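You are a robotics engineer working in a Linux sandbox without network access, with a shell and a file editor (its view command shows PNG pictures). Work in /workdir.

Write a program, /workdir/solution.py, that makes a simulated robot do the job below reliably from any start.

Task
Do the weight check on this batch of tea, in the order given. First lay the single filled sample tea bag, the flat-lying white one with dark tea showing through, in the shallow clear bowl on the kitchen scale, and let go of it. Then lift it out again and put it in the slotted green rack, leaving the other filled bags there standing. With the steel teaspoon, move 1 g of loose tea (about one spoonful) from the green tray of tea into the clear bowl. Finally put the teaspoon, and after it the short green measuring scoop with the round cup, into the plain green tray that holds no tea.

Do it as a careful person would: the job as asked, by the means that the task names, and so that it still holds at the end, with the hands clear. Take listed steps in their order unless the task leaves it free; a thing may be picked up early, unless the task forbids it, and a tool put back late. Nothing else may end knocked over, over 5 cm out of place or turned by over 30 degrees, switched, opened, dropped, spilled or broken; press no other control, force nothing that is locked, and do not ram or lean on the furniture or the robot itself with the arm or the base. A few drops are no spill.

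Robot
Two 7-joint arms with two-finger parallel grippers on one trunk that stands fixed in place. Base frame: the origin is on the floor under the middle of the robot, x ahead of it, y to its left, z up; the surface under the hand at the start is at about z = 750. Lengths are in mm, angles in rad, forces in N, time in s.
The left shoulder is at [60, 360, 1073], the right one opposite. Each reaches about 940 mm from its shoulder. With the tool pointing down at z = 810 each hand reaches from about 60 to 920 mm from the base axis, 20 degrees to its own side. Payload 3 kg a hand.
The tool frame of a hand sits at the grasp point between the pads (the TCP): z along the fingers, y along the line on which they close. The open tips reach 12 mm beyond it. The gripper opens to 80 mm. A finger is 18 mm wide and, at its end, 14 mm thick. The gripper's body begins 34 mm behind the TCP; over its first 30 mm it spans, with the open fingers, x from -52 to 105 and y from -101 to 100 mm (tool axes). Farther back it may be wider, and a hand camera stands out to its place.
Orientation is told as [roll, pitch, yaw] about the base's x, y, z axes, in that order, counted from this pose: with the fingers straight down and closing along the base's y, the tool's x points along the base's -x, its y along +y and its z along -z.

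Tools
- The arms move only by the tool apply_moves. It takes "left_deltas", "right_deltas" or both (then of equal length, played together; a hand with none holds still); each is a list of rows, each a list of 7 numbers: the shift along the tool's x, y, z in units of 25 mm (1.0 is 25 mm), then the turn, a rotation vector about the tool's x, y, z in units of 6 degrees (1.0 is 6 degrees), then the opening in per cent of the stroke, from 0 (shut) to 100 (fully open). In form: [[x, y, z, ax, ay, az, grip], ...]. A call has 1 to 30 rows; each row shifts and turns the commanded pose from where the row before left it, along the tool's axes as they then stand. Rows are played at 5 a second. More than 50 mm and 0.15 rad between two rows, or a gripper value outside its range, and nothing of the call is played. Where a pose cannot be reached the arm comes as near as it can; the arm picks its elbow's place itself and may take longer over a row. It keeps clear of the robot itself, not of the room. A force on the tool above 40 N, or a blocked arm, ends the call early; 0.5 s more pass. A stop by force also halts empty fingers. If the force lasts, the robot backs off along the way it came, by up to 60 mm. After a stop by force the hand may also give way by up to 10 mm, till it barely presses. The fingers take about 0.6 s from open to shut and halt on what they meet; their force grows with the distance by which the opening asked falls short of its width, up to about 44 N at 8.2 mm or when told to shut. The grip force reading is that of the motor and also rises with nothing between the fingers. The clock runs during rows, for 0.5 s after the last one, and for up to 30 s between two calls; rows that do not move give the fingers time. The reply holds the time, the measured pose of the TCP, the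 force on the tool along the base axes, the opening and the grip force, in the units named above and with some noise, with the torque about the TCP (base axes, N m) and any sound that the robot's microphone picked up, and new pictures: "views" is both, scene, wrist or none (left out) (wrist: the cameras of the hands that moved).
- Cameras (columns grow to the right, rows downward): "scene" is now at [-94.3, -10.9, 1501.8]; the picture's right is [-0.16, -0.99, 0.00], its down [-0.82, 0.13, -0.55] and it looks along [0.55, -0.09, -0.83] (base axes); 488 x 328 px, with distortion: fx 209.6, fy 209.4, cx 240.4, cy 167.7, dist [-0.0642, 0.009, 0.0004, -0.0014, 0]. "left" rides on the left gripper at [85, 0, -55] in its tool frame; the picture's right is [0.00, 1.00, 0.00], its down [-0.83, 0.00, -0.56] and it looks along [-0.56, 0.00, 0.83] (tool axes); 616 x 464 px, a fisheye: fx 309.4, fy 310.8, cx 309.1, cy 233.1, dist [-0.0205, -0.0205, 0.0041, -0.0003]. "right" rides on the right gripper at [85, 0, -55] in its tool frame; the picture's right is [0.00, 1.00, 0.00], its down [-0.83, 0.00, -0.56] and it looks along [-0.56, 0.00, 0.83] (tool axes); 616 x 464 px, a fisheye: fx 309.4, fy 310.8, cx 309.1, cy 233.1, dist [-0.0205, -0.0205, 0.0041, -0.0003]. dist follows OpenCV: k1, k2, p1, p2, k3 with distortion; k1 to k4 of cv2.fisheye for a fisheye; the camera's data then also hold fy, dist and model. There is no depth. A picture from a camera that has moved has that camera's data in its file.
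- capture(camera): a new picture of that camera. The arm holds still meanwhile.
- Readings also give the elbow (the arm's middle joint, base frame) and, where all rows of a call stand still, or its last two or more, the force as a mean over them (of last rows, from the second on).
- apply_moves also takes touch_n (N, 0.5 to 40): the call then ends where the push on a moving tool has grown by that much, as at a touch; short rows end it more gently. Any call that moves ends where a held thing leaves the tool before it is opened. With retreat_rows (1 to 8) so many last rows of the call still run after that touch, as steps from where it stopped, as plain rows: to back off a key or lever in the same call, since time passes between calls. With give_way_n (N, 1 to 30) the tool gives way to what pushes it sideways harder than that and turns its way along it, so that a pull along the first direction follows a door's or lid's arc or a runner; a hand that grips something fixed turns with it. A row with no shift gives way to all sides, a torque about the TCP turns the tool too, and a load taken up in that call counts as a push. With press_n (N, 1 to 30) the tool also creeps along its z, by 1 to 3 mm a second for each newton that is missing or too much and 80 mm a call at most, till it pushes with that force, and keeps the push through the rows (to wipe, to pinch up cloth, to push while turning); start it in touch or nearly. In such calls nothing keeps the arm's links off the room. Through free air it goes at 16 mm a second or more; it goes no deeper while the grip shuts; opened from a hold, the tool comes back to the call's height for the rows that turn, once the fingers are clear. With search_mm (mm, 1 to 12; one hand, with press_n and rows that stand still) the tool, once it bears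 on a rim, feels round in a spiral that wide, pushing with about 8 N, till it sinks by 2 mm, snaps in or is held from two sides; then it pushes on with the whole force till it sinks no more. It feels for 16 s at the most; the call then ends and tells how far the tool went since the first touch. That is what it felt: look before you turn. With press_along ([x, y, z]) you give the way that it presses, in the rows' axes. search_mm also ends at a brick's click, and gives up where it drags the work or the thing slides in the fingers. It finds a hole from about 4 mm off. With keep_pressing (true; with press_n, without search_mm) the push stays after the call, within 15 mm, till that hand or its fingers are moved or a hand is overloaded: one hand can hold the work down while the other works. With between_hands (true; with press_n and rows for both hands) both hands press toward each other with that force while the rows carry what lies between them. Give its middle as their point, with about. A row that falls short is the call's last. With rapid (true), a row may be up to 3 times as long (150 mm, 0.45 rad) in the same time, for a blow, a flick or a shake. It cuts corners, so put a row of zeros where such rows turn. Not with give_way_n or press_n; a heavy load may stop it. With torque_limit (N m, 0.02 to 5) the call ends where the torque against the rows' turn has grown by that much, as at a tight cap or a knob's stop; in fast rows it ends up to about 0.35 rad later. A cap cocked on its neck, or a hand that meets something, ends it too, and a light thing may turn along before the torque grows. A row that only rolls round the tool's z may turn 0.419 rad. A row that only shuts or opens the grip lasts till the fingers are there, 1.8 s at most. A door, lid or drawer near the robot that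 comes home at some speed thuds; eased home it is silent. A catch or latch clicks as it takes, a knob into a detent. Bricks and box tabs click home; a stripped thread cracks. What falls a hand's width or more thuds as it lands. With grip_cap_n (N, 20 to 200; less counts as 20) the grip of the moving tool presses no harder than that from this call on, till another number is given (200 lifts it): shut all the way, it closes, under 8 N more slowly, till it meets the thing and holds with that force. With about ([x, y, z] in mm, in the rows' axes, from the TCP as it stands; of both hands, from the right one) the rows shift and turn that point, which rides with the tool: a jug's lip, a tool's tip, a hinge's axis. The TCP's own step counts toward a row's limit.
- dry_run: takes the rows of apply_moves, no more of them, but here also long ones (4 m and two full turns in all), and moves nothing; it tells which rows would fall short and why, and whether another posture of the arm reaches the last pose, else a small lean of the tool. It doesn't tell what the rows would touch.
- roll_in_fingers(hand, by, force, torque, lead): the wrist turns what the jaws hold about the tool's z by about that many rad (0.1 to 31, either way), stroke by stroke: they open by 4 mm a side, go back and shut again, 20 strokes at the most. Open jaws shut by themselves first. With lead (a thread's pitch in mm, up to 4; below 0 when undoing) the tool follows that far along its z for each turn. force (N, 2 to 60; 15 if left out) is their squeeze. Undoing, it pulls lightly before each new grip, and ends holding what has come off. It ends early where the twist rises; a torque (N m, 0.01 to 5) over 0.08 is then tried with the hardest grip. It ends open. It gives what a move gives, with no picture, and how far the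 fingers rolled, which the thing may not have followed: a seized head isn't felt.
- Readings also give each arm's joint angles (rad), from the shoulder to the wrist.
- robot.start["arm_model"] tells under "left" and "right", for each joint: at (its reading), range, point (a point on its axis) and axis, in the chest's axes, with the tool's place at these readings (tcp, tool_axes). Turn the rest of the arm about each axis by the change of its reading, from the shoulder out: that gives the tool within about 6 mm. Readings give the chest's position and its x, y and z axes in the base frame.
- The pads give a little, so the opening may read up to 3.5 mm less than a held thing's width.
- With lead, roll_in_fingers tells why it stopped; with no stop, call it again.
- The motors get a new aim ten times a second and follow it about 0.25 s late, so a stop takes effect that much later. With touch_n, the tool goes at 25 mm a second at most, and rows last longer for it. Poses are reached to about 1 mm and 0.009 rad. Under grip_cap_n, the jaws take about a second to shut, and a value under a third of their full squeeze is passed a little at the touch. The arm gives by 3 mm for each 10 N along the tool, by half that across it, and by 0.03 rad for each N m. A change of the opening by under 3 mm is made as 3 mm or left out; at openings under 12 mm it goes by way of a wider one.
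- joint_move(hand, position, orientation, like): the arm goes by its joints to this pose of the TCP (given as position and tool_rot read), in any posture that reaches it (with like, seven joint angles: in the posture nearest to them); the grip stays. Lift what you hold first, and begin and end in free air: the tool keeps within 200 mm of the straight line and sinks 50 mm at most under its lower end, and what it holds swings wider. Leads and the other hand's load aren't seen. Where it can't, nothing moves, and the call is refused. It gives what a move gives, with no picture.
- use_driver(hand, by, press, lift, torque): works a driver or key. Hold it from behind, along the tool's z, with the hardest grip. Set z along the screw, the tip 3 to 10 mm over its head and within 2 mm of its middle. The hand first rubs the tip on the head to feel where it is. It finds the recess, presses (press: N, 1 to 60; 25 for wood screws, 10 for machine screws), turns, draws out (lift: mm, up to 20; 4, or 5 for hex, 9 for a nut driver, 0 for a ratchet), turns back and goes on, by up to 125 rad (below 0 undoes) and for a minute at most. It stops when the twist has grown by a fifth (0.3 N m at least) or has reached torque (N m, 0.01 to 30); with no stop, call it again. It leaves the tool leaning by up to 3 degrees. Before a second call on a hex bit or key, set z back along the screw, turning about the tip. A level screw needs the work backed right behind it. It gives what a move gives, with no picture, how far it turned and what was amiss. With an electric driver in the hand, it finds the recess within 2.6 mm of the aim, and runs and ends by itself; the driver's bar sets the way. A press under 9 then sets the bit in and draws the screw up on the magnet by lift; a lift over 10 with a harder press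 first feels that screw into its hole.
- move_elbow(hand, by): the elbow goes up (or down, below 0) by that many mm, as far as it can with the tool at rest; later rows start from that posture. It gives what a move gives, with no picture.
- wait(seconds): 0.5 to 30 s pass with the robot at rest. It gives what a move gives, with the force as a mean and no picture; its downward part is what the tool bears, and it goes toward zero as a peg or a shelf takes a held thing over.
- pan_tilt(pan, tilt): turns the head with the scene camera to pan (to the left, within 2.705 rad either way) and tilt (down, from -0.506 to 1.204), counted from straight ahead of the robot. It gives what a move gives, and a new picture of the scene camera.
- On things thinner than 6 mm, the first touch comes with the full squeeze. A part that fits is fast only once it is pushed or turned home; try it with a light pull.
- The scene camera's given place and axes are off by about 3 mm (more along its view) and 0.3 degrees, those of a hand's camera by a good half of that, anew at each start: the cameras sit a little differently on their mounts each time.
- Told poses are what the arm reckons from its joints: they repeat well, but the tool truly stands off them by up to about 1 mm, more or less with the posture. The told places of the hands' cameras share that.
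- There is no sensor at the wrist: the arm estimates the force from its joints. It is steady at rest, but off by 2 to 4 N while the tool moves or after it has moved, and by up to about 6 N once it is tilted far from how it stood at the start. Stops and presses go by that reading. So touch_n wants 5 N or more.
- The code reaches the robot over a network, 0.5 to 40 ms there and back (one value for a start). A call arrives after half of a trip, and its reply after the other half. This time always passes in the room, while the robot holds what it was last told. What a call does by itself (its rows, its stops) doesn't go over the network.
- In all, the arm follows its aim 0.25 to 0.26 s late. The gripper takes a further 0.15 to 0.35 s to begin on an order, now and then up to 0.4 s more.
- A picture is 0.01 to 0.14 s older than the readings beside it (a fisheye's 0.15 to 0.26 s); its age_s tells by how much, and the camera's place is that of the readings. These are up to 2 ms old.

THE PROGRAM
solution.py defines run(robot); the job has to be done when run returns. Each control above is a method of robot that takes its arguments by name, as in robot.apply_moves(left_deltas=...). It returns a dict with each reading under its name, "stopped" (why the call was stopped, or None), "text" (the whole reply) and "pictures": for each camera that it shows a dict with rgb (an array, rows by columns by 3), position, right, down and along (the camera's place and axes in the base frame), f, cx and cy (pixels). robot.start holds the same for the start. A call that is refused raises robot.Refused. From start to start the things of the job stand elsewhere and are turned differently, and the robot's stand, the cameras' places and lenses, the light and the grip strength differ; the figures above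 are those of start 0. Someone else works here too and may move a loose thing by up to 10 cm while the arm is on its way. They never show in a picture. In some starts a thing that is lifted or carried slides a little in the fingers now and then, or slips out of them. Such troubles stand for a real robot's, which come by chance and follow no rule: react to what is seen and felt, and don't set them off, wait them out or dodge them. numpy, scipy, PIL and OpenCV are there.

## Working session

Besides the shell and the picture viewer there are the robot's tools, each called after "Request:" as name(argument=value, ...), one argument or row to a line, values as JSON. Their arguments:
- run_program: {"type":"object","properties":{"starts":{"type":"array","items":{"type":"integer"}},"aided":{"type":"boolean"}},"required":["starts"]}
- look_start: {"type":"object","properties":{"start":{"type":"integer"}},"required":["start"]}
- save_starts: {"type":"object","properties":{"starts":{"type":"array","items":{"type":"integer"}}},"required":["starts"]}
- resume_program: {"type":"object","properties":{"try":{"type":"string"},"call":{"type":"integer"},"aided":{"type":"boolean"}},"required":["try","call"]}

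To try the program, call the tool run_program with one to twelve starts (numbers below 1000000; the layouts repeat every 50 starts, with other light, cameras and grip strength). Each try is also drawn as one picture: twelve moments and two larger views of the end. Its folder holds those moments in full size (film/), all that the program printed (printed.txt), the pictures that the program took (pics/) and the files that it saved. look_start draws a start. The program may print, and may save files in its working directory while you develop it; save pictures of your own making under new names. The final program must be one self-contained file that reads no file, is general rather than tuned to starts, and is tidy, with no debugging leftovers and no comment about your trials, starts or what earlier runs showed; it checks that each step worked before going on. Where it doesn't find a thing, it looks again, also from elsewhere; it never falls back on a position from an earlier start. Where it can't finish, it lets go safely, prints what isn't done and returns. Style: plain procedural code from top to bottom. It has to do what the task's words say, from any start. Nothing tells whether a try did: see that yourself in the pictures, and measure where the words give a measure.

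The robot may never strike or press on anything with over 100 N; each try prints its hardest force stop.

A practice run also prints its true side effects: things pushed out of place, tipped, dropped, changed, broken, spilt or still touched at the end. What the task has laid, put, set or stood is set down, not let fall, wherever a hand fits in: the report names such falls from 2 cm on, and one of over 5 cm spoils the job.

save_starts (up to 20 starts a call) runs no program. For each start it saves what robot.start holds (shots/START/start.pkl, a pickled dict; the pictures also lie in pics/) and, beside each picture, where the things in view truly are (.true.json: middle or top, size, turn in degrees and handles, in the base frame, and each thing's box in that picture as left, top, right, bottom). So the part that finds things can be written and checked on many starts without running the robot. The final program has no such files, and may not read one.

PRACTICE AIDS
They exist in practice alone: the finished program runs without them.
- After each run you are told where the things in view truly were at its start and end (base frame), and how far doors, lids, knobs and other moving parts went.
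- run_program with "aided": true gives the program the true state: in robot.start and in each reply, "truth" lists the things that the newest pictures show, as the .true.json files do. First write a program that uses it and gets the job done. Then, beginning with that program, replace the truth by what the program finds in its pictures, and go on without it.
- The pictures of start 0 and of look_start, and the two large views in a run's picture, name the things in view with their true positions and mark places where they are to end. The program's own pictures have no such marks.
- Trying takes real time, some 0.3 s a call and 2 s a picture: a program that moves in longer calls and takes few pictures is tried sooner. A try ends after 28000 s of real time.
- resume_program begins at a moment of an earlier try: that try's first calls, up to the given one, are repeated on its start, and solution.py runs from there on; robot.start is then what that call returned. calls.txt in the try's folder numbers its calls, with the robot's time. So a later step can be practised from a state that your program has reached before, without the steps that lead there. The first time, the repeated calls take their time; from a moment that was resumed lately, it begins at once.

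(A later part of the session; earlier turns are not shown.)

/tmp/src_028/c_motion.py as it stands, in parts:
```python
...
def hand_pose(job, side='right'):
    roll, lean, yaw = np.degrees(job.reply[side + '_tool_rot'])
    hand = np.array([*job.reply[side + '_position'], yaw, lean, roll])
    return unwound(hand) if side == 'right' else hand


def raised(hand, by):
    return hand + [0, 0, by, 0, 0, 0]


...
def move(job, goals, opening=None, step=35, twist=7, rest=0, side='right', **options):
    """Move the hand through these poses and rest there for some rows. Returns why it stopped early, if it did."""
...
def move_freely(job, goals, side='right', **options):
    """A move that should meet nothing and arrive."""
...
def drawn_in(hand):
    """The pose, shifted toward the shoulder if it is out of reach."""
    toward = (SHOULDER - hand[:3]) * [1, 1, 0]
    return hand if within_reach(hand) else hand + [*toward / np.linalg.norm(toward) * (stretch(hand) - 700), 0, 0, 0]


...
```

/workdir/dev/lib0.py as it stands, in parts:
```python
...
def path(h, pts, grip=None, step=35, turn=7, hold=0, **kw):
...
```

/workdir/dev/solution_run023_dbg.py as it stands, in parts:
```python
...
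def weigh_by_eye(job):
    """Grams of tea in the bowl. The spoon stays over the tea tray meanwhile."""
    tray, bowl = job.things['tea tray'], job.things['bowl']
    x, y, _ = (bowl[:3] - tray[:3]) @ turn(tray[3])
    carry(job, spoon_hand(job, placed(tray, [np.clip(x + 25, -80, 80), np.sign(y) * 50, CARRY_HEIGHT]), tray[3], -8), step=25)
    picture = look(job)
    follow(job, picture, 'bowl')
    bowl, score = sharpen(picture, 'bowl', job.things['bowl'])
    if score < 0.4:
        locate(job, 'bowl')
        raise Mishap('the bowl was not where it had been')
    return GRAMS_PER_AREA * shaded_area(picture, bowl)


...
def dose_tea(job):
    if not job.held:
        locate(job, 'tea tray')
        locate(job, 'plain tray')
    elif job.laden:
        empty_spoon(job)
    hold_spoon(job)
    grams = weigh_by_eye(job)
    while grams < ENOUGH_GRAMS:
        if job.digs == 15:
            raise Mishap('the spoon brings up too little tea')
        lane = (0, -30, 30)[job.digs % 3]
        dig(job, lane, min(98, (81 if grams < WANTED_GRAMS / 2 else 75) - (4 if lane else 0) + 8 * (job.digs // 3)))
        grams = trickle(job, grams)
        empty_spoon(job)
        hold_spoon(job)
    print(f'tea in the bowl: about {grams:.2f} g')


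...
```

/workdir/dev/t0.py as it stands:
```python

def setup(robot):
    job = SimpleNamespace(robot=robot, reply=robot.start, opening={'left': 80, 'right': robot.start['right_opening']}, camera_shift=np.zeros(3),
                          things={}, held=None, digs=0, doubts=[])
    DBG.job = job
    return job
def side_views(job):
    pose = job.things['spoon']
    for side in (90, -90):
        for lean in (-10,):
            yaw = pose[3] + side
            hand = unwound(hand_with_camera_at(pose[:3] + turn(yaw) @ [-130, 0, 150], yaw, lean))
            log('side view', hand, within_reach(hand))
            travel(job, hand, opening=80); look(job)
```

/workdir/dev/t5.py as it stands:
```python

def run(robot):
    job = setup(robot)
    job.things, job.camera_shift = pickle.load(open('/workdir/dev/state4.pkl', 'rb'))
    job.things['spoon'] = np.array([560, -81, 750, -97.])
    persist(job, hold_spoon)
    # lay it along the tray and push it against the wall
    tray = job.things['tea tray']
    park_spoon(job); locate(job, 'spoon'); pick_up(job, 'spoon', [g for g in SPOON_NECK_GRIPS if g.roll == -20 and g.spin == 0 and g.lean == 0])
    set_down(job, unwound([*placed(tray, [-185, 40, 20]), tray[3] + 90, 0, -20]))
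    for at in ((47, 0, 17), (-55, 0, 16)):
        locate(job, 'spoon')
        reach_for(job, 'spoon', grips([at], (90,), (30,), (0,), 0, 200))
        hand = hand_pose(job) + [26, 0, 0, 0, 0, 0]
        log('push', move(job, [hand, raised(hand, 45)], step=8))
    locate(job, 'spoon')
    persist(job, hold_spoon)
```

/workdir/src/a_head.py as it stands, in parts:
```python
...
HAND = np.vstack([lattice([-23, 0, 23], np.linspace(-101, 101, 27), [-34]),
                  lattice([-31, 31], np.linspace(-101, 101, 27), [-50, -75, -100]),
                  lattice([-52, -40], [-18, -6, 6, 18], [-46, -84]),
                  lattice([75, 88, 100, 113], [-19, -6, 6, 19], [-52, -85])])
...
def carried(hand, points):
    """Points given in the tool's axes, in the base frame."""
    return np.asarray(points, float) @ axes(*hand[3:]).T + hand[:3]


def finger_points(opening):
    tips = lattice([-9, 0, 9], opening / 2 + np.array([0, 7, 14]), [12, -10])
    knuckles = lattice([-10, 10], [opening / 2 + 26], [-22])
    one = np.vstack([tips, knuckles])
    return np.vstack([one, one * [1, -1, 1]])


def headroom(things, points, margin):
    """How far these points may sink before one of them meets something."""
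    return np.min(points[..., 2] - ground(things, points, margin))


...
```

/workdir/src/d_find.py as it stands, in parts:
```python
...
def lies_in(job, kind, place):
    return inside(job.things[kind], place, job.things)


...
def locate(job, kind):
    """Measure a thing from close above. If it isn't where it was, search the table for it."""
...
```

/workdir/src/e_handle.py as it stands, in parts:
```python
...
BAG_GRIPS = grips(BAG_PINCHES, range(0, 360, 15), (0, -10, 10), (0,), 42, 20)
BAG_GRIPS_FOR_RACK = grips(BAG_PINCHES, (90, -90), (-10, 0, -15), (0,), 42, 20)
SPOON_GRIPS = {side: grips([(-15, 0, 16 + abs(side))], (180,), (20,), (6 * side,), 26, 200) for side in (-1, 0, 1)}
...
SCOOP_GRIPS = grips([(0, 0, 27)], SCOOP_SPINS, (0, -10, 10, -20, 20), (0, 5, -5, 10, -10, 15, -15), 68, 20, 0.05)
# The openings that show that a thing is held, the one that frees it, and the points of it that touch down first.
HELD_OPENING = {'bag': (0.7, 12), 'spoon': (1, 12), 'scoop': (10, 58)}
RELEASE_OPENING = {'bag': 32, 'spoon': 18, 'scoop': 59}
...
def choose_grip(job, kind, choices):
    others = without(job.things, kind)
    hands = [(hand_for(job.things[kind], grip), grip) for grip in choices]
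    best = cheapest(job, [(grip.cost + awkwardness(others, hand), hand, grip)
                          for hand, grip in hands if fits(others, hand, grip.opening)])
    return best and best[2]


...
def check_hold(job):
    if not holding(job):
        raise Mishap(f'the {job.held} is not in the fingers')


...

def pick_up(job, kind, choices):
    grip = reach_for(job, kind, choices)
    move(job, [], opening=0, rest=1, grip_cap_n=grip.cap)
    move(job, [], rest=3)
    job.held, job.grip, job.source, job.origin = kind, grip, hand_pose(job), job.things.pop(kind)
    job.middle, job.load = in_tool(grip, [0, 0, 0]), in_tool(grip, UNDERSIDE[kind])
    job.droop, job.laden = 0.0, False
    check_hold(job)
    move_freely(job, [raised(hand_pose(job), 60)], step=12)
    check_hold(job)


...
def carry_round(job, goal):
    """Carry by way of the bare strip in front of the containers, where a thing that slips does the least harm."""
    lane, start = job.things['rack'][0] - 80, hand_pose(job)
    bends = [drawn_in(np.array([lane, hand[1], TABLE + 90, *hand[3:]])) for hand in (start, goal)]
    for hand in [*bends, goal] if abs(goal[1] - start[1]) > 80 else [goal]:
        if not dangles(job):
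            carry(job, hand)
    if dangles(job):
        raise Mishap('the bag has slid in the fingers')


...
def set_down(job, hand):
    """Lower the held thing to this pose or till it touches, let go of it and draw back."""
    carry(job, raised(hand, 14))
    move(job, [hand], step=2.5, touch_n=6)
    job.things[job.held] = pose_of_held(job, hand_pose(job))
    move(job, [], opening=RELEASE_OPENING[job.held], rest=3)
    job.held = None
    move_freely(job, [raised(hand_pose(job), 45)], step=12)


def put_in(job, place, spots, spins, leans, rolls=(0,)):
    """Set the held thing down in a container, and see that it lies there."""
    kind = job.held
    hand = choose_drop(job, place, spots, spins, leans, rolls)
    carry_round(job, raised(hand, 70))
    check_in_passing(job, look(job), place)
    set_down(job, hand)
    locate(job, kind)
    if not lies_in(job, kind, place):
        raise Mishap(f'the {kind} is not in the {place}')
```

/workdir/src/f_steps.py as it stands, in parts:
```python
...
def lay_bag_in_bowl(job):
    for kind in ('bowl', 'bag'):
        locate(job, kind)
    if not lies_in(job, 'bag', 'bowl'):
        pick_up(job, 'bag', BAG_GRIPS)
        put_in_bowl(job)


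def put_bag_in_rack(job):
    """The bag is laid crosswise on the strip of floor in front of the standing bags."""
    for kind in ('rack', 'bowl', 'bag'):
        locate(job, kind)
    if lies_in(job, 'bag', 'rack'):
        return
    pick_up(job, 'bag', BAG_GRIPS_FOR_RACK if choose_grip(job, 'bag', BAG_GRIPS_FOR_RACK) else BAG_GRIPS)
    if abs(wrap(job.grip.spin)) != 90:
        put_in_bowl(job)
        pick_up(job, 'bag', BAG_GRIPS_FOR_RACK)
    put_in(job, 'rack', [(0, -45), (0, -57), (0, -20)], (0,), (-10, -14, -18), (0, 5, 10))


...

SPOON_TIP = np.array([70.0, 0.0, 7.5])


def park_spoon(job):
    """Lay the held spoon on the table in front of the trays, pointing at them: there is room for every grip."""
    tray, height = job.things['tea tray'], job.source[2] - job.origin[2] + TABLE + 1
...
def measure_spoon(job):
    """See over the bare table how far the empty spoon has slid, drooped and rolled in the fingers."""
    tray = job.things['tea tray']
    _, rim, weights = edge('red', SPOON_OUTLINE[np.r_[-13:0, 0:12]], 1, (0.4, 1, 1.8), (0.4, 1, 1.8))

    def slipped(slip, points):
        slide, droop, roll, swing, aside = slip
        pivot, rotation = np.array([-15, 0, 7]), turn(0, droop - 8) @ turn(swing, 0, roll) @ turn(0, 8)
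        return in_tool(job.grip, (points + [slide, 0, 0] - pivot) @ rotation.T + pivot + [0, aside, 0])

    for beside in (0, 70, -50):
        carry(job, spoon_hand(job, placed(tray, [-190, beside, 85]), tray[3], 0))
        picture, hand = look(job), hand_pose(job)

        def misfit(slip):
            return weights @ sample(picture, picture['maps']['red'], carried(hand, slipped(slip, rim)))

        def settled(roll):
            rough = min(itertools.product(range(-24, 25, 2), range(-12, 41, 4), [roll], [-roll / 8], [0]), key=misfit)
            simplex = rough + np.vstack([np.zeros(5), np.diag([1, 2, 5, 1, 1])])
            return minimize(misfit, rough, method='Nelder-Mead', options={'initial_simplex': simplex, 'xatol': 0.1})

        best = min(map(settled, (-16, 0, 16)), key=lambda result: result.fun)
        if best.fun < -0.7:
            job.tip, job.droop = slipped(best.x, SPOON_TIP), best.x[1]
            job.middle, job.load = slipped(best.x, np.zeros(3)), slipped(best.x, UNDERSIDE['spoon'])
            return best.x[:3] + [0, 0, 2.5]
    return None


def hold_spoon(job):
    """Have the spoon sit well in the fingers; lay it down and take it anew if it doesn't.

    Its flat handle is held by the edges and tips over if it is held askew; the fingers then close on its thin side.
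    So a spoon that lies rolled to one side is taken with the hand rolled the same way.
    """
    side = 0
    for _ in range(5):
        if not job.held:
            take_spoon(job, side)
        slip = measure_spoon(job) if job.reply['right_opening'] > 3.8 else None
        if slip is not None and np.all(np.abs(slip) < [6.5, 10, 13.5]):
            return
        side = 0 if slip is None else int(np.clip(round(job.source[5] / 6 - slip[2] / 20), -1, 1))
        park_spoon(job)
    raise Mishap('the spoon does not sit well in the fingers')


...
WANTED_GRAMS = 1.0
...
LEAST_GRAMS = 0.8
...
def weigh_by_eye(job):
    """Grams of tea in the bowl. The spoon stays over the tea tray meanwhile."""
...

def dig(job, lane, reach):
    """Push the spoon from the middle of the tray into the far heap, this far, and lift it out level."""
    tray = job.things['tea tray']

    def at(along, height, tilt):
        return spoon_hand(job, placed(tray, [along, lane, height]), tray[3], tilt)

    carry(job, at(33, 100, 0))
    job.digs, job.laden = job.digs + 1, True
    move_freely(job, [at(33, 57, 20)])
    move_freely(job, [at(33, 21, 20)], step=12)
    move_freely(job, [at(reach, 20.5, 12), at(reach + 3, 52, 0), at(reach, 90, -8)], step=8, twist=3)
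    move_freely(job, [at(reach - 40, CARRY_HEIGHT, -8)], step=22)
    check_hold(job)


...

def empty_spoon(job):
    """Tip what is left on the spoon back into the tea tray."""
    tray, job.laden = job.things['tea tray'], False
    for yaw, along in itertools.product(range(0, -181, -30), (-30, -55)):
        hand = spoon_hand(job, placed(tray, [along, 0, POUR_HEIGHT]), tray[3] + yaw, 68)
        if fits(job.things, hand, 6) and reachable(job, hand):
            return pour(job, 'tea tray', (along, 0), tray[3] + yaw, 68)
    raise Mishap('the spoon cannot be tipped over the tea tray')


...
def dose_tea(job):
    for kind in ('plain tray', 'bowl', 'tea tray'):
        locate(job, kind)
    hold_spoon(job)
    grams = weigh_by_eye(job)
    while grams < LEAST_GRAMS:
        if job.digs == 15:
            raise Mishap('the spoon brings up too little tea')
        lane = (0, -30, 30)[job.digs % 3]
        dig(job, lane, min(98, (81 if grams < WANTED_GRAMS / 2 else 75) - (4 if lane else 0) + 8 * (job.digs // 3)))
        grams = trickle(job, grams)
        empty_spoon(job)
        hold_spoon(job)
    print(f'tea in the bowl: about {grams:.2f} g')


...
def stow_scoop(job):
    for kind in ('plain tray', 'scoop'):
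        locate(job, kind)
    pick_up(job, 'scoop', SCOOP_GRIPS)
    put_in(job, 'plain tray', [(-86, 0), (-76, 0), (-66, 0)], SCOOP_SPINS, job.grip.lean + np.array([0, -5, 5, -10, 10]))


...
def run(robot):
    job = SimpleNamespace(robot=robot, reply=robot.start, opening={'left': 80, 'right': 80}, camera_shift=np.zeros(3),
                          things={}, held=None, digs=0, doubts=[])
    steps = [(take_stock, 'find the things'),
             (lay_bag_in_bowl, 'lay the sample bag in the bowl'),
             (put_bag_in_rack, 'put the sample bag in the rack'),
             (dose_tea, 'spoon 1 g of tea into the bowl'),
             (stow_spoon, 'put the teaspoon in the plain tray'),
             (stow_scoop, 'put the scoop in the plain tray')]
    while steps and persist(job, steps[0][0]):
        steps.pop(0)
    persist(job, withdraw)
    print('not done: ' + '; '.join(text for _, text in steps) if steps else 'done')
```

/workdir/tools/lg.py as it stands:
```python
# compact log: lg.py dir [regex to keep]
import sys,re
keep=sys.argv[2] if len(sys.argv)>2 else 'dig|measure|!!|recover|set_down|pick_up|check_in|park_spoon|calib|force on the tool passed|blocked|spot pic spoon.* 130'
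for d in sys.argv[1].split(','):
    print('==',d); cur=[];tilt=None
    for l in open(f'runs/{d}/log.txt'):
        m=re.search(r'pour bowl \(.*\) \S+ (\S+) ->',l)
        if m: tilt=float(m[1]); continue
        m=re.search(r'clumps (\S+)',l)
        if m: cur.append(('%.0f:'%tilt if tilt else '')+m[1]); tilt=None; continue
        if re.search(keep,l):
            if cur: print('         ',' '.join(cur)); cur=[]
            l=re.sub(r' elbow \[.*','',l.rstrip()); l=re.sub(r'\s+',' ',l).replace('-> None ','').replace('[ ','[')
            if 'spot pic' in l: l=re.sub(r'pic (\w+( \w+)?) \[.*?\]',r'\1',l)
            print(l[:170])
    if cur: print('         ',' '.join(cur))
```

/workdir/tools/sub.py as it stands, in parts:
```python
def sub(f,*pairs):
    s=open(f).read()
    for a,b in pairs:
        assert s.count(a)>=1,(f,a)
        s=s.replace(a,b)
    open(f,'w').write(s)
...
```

Request:
resume_program(
  try="031_start4",
  call=171,
  aided=true,
)

```text
start 4: the program ran to its end; ended at 551 s after 177 calls; force stops 0; side effects: teaspoon is still touched; picture: runs/034_start4/film.png
truly, at the start (base frame, mm): sample tea bag middle [540.0, 17.0, 757.0], turned -90.0 degrees; weighing bowl middle [679.0, -364.0, 801.0], turned -90.0 degrees; slotted rack middle [751.0, 215.0, 781.0], turned -90.0 degrees; teaspoon middle [505.0, -115.0, 757.0], turned 3.0 degrees; tea tray middle [752.0, -180.0, 780.0], turned -88.0 degrees; bright green tray middle [741.0, -14.0, 780.0], turned -87.0 degrees; measuring scoop middle [479.0, -360.0, 763.0], turned 37.0 degrees; filled tea bag middle [653.0, 123.0, 825.0], turned -89.0 degrees; filled tea bag middle [673.0, 124.0, 825.0], turned -90.0 degrees; filled tea bag middle [660.0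, 200.0, 825.0], turned -89.0 degrees; filled tea bag middle [690.0, 123.0, 824.0], turned -89.0 degrees; filled tea bag middle [677.0, 199.0, 826.0], turned -91.0 degrees; filled tea bag middle [707.0, 122.0, 826.0], turned -90.0 degrees; filled tea bag middle [697.0, 199.0, 824.0], turned -89.0 degrees; filled tea bag middle [728.0, 123.0, 825.0], turned -91.0 degrees; filled tea bag middle [715.0, 197.0, 825.0], turned -89.0 degrees
truly, at the end (base frame, mm): sample tea bag middle [541.0, 18.0, 756.0]; weighing bowl middle [679.0, -364.0, 801.0], turned -90.0 degrees; slotted rack middle [751.0, 215.0, 781.0], turned -90.0 degrees; teaspoon middle [493.0, -187.0, 835.0], turned 3.0 degrees; tea tray middle [765.0, -179.0, 780.0], turned -87.0 degrees; bright green tray middle [741.0, -14.0, 780.0], turned -87.0 degrees; measuring scoop middle [479.0, -360.0, 763.0], turned 37.0 degrees; power button middle [595.0, -331.0, 772.0], slid to -0.0 (shut 0.0, open 2.0); tare button middle [589.0, -351.0, 772.0], slid to -0.0 (shut 0.0, open 2.0); kitchen scale middle [656.0, -358.0, 766.0], turned -105.0 degrees; filled tea bag middle [653.0, 123.0, 825.0], turned -89.0 degrees; empty tea bag middle [626.0, -502.0, 756.0]; empty tea bag middle [627.0, -506.0, 758.0]; green spoon middle [750.0, 25.0, 762.0], turned 0.0 degrees; filled tea bag middle [673.0, 124.0, 825.0], turned -90.0 degrees; filled tea bag middle [690.0, 123.0, 824.0], turned -89.0 degrees
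truly, parts that move: power button slides from 0 (shut) to 2 (open) mm: -0 at the start, -0 to -0 on the way, -0 at the end; tare button slides from 0 (shut) to 2 (open) mm: -0 at the start, -0 to -0 on the way, -0 at the end
```

```bash
cd /workdir && python3 tools/lg.py 034_start4 '!!|upturned|push|drag|pick_up|set_down|spot.* 130|measure' | cut -c1-130 | head -50
```

```text
== 034_start4
 284.6 spot spoon 130 -> ([559.5 -81.3 750. -101.5] 0.09) p1 err [-0.5 -0.3 -4.5] tilt 176
 287.3 lies_upturned -> True 0.44 0.78 tilt 176
 302.1 pick_up spoon .. hand [565.8 -46.1 832.2 79. 0.1 -21.9] open 1.2 f 34
 311.0 set_down [484.1 -132.1 779. 181.8 0. 21.9] hand [484.2 -132.1 823.7 181.9 0.1 22. ] open 18.3 f 0
 317.7 spot spoon 130 -> ([518.6 -122.7 750. 16.9] 0.29) p4 err [0.6 -0.7 -1.1] tilt 18
 321.8 lies_upturned -> False 0.64 0.23 tilt 18
 341.3 pick_up spoon .. hand [503.9 -127.3 825.6 197.2 19.8 0.2] open 5.9 f 34
 343.2 measure_spoon -> [0.8 0.3 15.8] p7 truetilt 13 mytilt 0.6 open 5.9
 349.5 set_down [503.8 -147.9 766.5 181.8 20.2 0.2] hand [503.7 -147.8 810.4 181.8 20.3 0. ] open 17.7 f 0
 356.0 spot spoon 130 -> ([520.2 -148.6 750. 2.3] 0.30) p8 err [0.2 -0.6 -1.7] tilt 18
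 361.4 lies_upturned -> False 0.61 0.20 tilt 18
 382.2 pick_up spoon .. hand [504.3 -149.7 828.5 182.4 20.1 -6.1] open 5.6 f 34
 384.1 measure_spoon -> [0.3 3.1 12.2] p11 truetilt 11 mytilt 3.4 open 5.6
 390.4 set_down [504. -149.4 769.4 181.8 22.9 -5.7] hand [503.8 -150. 814.2 181.8 22.7 -5.9] open 18.6 f 0
 397.1 spot spoon 130 -> ([520. -148.3 750. 3.7] 0.32) p12 err [1. -1.3 -1.3] tilt 18
 409.2 pick_up spoon .. hand [531.5 -147.7 830.9 3.1 -0.5 -19.9] open 1.6 f 34
 418.0 set_down [567.6 -144.8 770. 91.8 0. -20. ] hand [567.2 -145.4 815. 92. 0. -19.9] open 17.7 f 0
 422.5 spot spoon 130 -> ([569.6 -155.2 750. 103.1] 0.28) p14 err [0.6 0.8 -1.9] tilt 18
 438.2 push None
 445.5 spot spoon 130 -> ([581. -157.9 750. 95.8] 0.21) p16 err [1. 0.1 -2.2] tilt 18
 461.2 push None
 468.3 spot spoon 130 -> ([580.8 -158.1 750. 97.9] 0.31) p18 err [0.8 -0.1 -1.1] tilt 5
 470.2 spot spoon 130 -> ([580.6 -157.8 750. 98. ] 0.32) p19 err [0.6 0.2 -1. ] tilt 5
 472.8 lies_upturned -> False 0.79 0.28 tilt 5
 489.0 drag_spoon -> None
 495.7 spot spoon 130 -> ([553.1 -155. 750. 111.8] 0.33) p22 err [0.1 0. 1.8] tilt 13
 498.5 lies_upturned -> False 0.67 0.29 tilt 13
 513.3 pick_up spoon .. hand [548.8 -145.1 829.1 111.3 0.1 -15.4] open 4.0 f 34
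 521.9 set_down [530.6 -145.8 770.6 1.8 0.1 -15.4] hand [530.5 -146.7 815.7 1.7 0.3 -15.6] open 18.0 f 0
 524.1 spot spoon 130 -> ([520.4 -152.7 750. 1.7] 0.33) p25 err [0.4 -0.7 -1.3] tilt 5
 529.8 lies_upturned -> False 0.72 0.35 tilt 5
 549.4 pick_up spoon .. hand [504.4 -152.5 825.7 181.9 20.2 -0.1] open 5.9 f 34
 551.1 measure_spoon -> [-1. 0.5 4.6] p28 truetilt 5 mytilt 0.7 open 5.9
```

```bash
cd /workdir; python3 - <<'EOF'
import sys; sys.path.insert(0,'tools')
from sub import *
sub('src/e_handle.py',
("'spoon': (1, 12)","'spoon': (0.6, 12)"),
('''def pick_up(job, kind, choices):''','''def lane(job):
    """The x of the bare strip between the table's edge and the containers."""
    return job.things['rack'][0] - 80


def lift(job):
    """Lift the held thing, and take it away from the table's edge as far as there is room."""
    start, body = hand_pose(job), np.vstack([HAND, finger_points(job.reply['right_opening']), job.load])
    for inward in np.linspace(np.clip(lane(job) - job.origin[0], 0, 70), 0, 5):
        low = start + [inward, 0, 18, 0, 0, 0]
        if headroom(job.things, carried(low, body), 12) > 10:
            break
    move_freely(job, [raised(start, 10), low, raised(low, 42)], step=12)


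def pick_up(job, kind, choices):'''),
('''    job.droop, job.laden = 0.0, False
    check_hold(job)
    move_freely(job, [raised(hand_pose(job), 60)], step=12)
''','''    job.droop, job.laden, job.fallen = 0.0, False, False
    check_hold(job)
    lift(job)
'''),
('''    lane, start = job.things['rack'][0] - 80, hand_pose(job)
    bends = [drawn_in(np.array([lane, hand''','''    start = hand_pose(job)
    bends = [drawn_in(np.array([lane(job), hand'''),
('''"""Carry by way of the bare strip in front of the containers, where''','''"""Carry by way of the lane, where'''),
('''def put_in(job, place''','''def is_put_in(job, kind, place, choices):
    """Whether a thing is in a container. If it fell there, that only counts where it can't be taken again."""
    locate(job, kind)
    return lies_in(job, kind, place) and not (job.fallen and choose_grip(job, kind, choices))


def put_in(job, place'''))
sub('src/f_steps.py',
('''    for kind in ('bowl', 'bag'):
        locate(job, kind)
    if not lies_in(job, 'bag', 'bowl'):
''','''    locate(job, 'bowl')
    if not is_put_in(job, 'bag', 'bowl', BAG_GRIPS):
'''),
('''    for kind in ('rack', 'bowl', 'bag'):
        locate(job, kind)
    if lies_in(job, 'bag', 'rack'):
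''','''    for kind in ('rack', 'bowl'):
        locate(job, kind)
    if is_put_in(job, 'bag', 'rack', BAG_GRIPS_FOR_RACK):
'''),
('''    if not job.held:
        for kind in ('plain tray', 'spoon'):
            locate(job, kind)
        if lies_in(job, 'spoon', 'plain tray'):
            return
        hold_spoon(job)
''','''    if not job.held:
        locate(job, 'plain tray')
        if is_put_in(job, 'spoon', 'plain tray', SPOON_GRIPS[0]):
            return
    hold_spoon(job, SLIP_FOR_CARRYING)
'''),
('''    for kind in ('plain tray', 'scoop'):
        locate(job, kind)
''','''    locate(job, 'plain tray')
    if is_put_in(job, 'scoop', 'plain tray', SCOOP_GRIPS):
        return
'''),
('''SPOON_TIP = np.array([70.0, 0.0, 7.5])
''','''SPOON_TIP = np.array([70.0, 0.0, 7.5])
# How far the spoon may have slid, drooped and rolled in the fingers.
SLIP_FOR_SPOONING = (6.5, 10, 13.5)
SLIP_FOR_CARRYING = (9, 25, 25)
'''),
('def hold_spoon(job):','def hold_spoon(job, limits):'),
('np.abs(slip) < [6.5, 10, 13.5]','np.abs(slip) < limits'),
('''    hold_spoon(job)
    grams = weigh_by_eye(job)''','''    hold_spoon(job, SLIP_FOR_SPOONING)
    grams = weigh_by_eye(job)'''),
('''        empty_spoon(job)
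        hold_spoon(job)
''','''        empty_spoon(job)
        if grams < LEAST_GRAMS:
            hold_spoon(job, SLIP_FOR_SPOONING)
'''),
('[-190, beside, 85]','[-185, beside, 72]'),
('''        lane = (0, -30, 30)[job.digs % 3]
        dig(job, lane, min(98, (81 if grams < WANTED_GRAMS / 2 else 75) - (4 if lane else 0) + 8 * (job.digs // 3)))''',
'''        beside = (0, -30, 30)[job.digs % 3]
        dig(job, beside, min(98, (81 if grams < WANTED_GRAMS / 2 else 75) - (4 if beside else 0) + 8 * (job.digs // 3)))'''),
('def dig(job, lane, reach)','def dig(job, beside, reach)'),
('[along, lane, height]','[along, beside, height]'),
('''        job.held = None
        move(job, [], opening=job.grip.opening''','''        job.held, job.fallen = None, True
        move(job, [], opening=job.grip.opening'''),
('held=None, digs=0','held=None, fallen=False, digs=0'))
sub('dev/t0.py',('held=None,','held=None, fallen=False,'))
EOF
tools/build.sh dbg
```

```text
1172 solution.py
```

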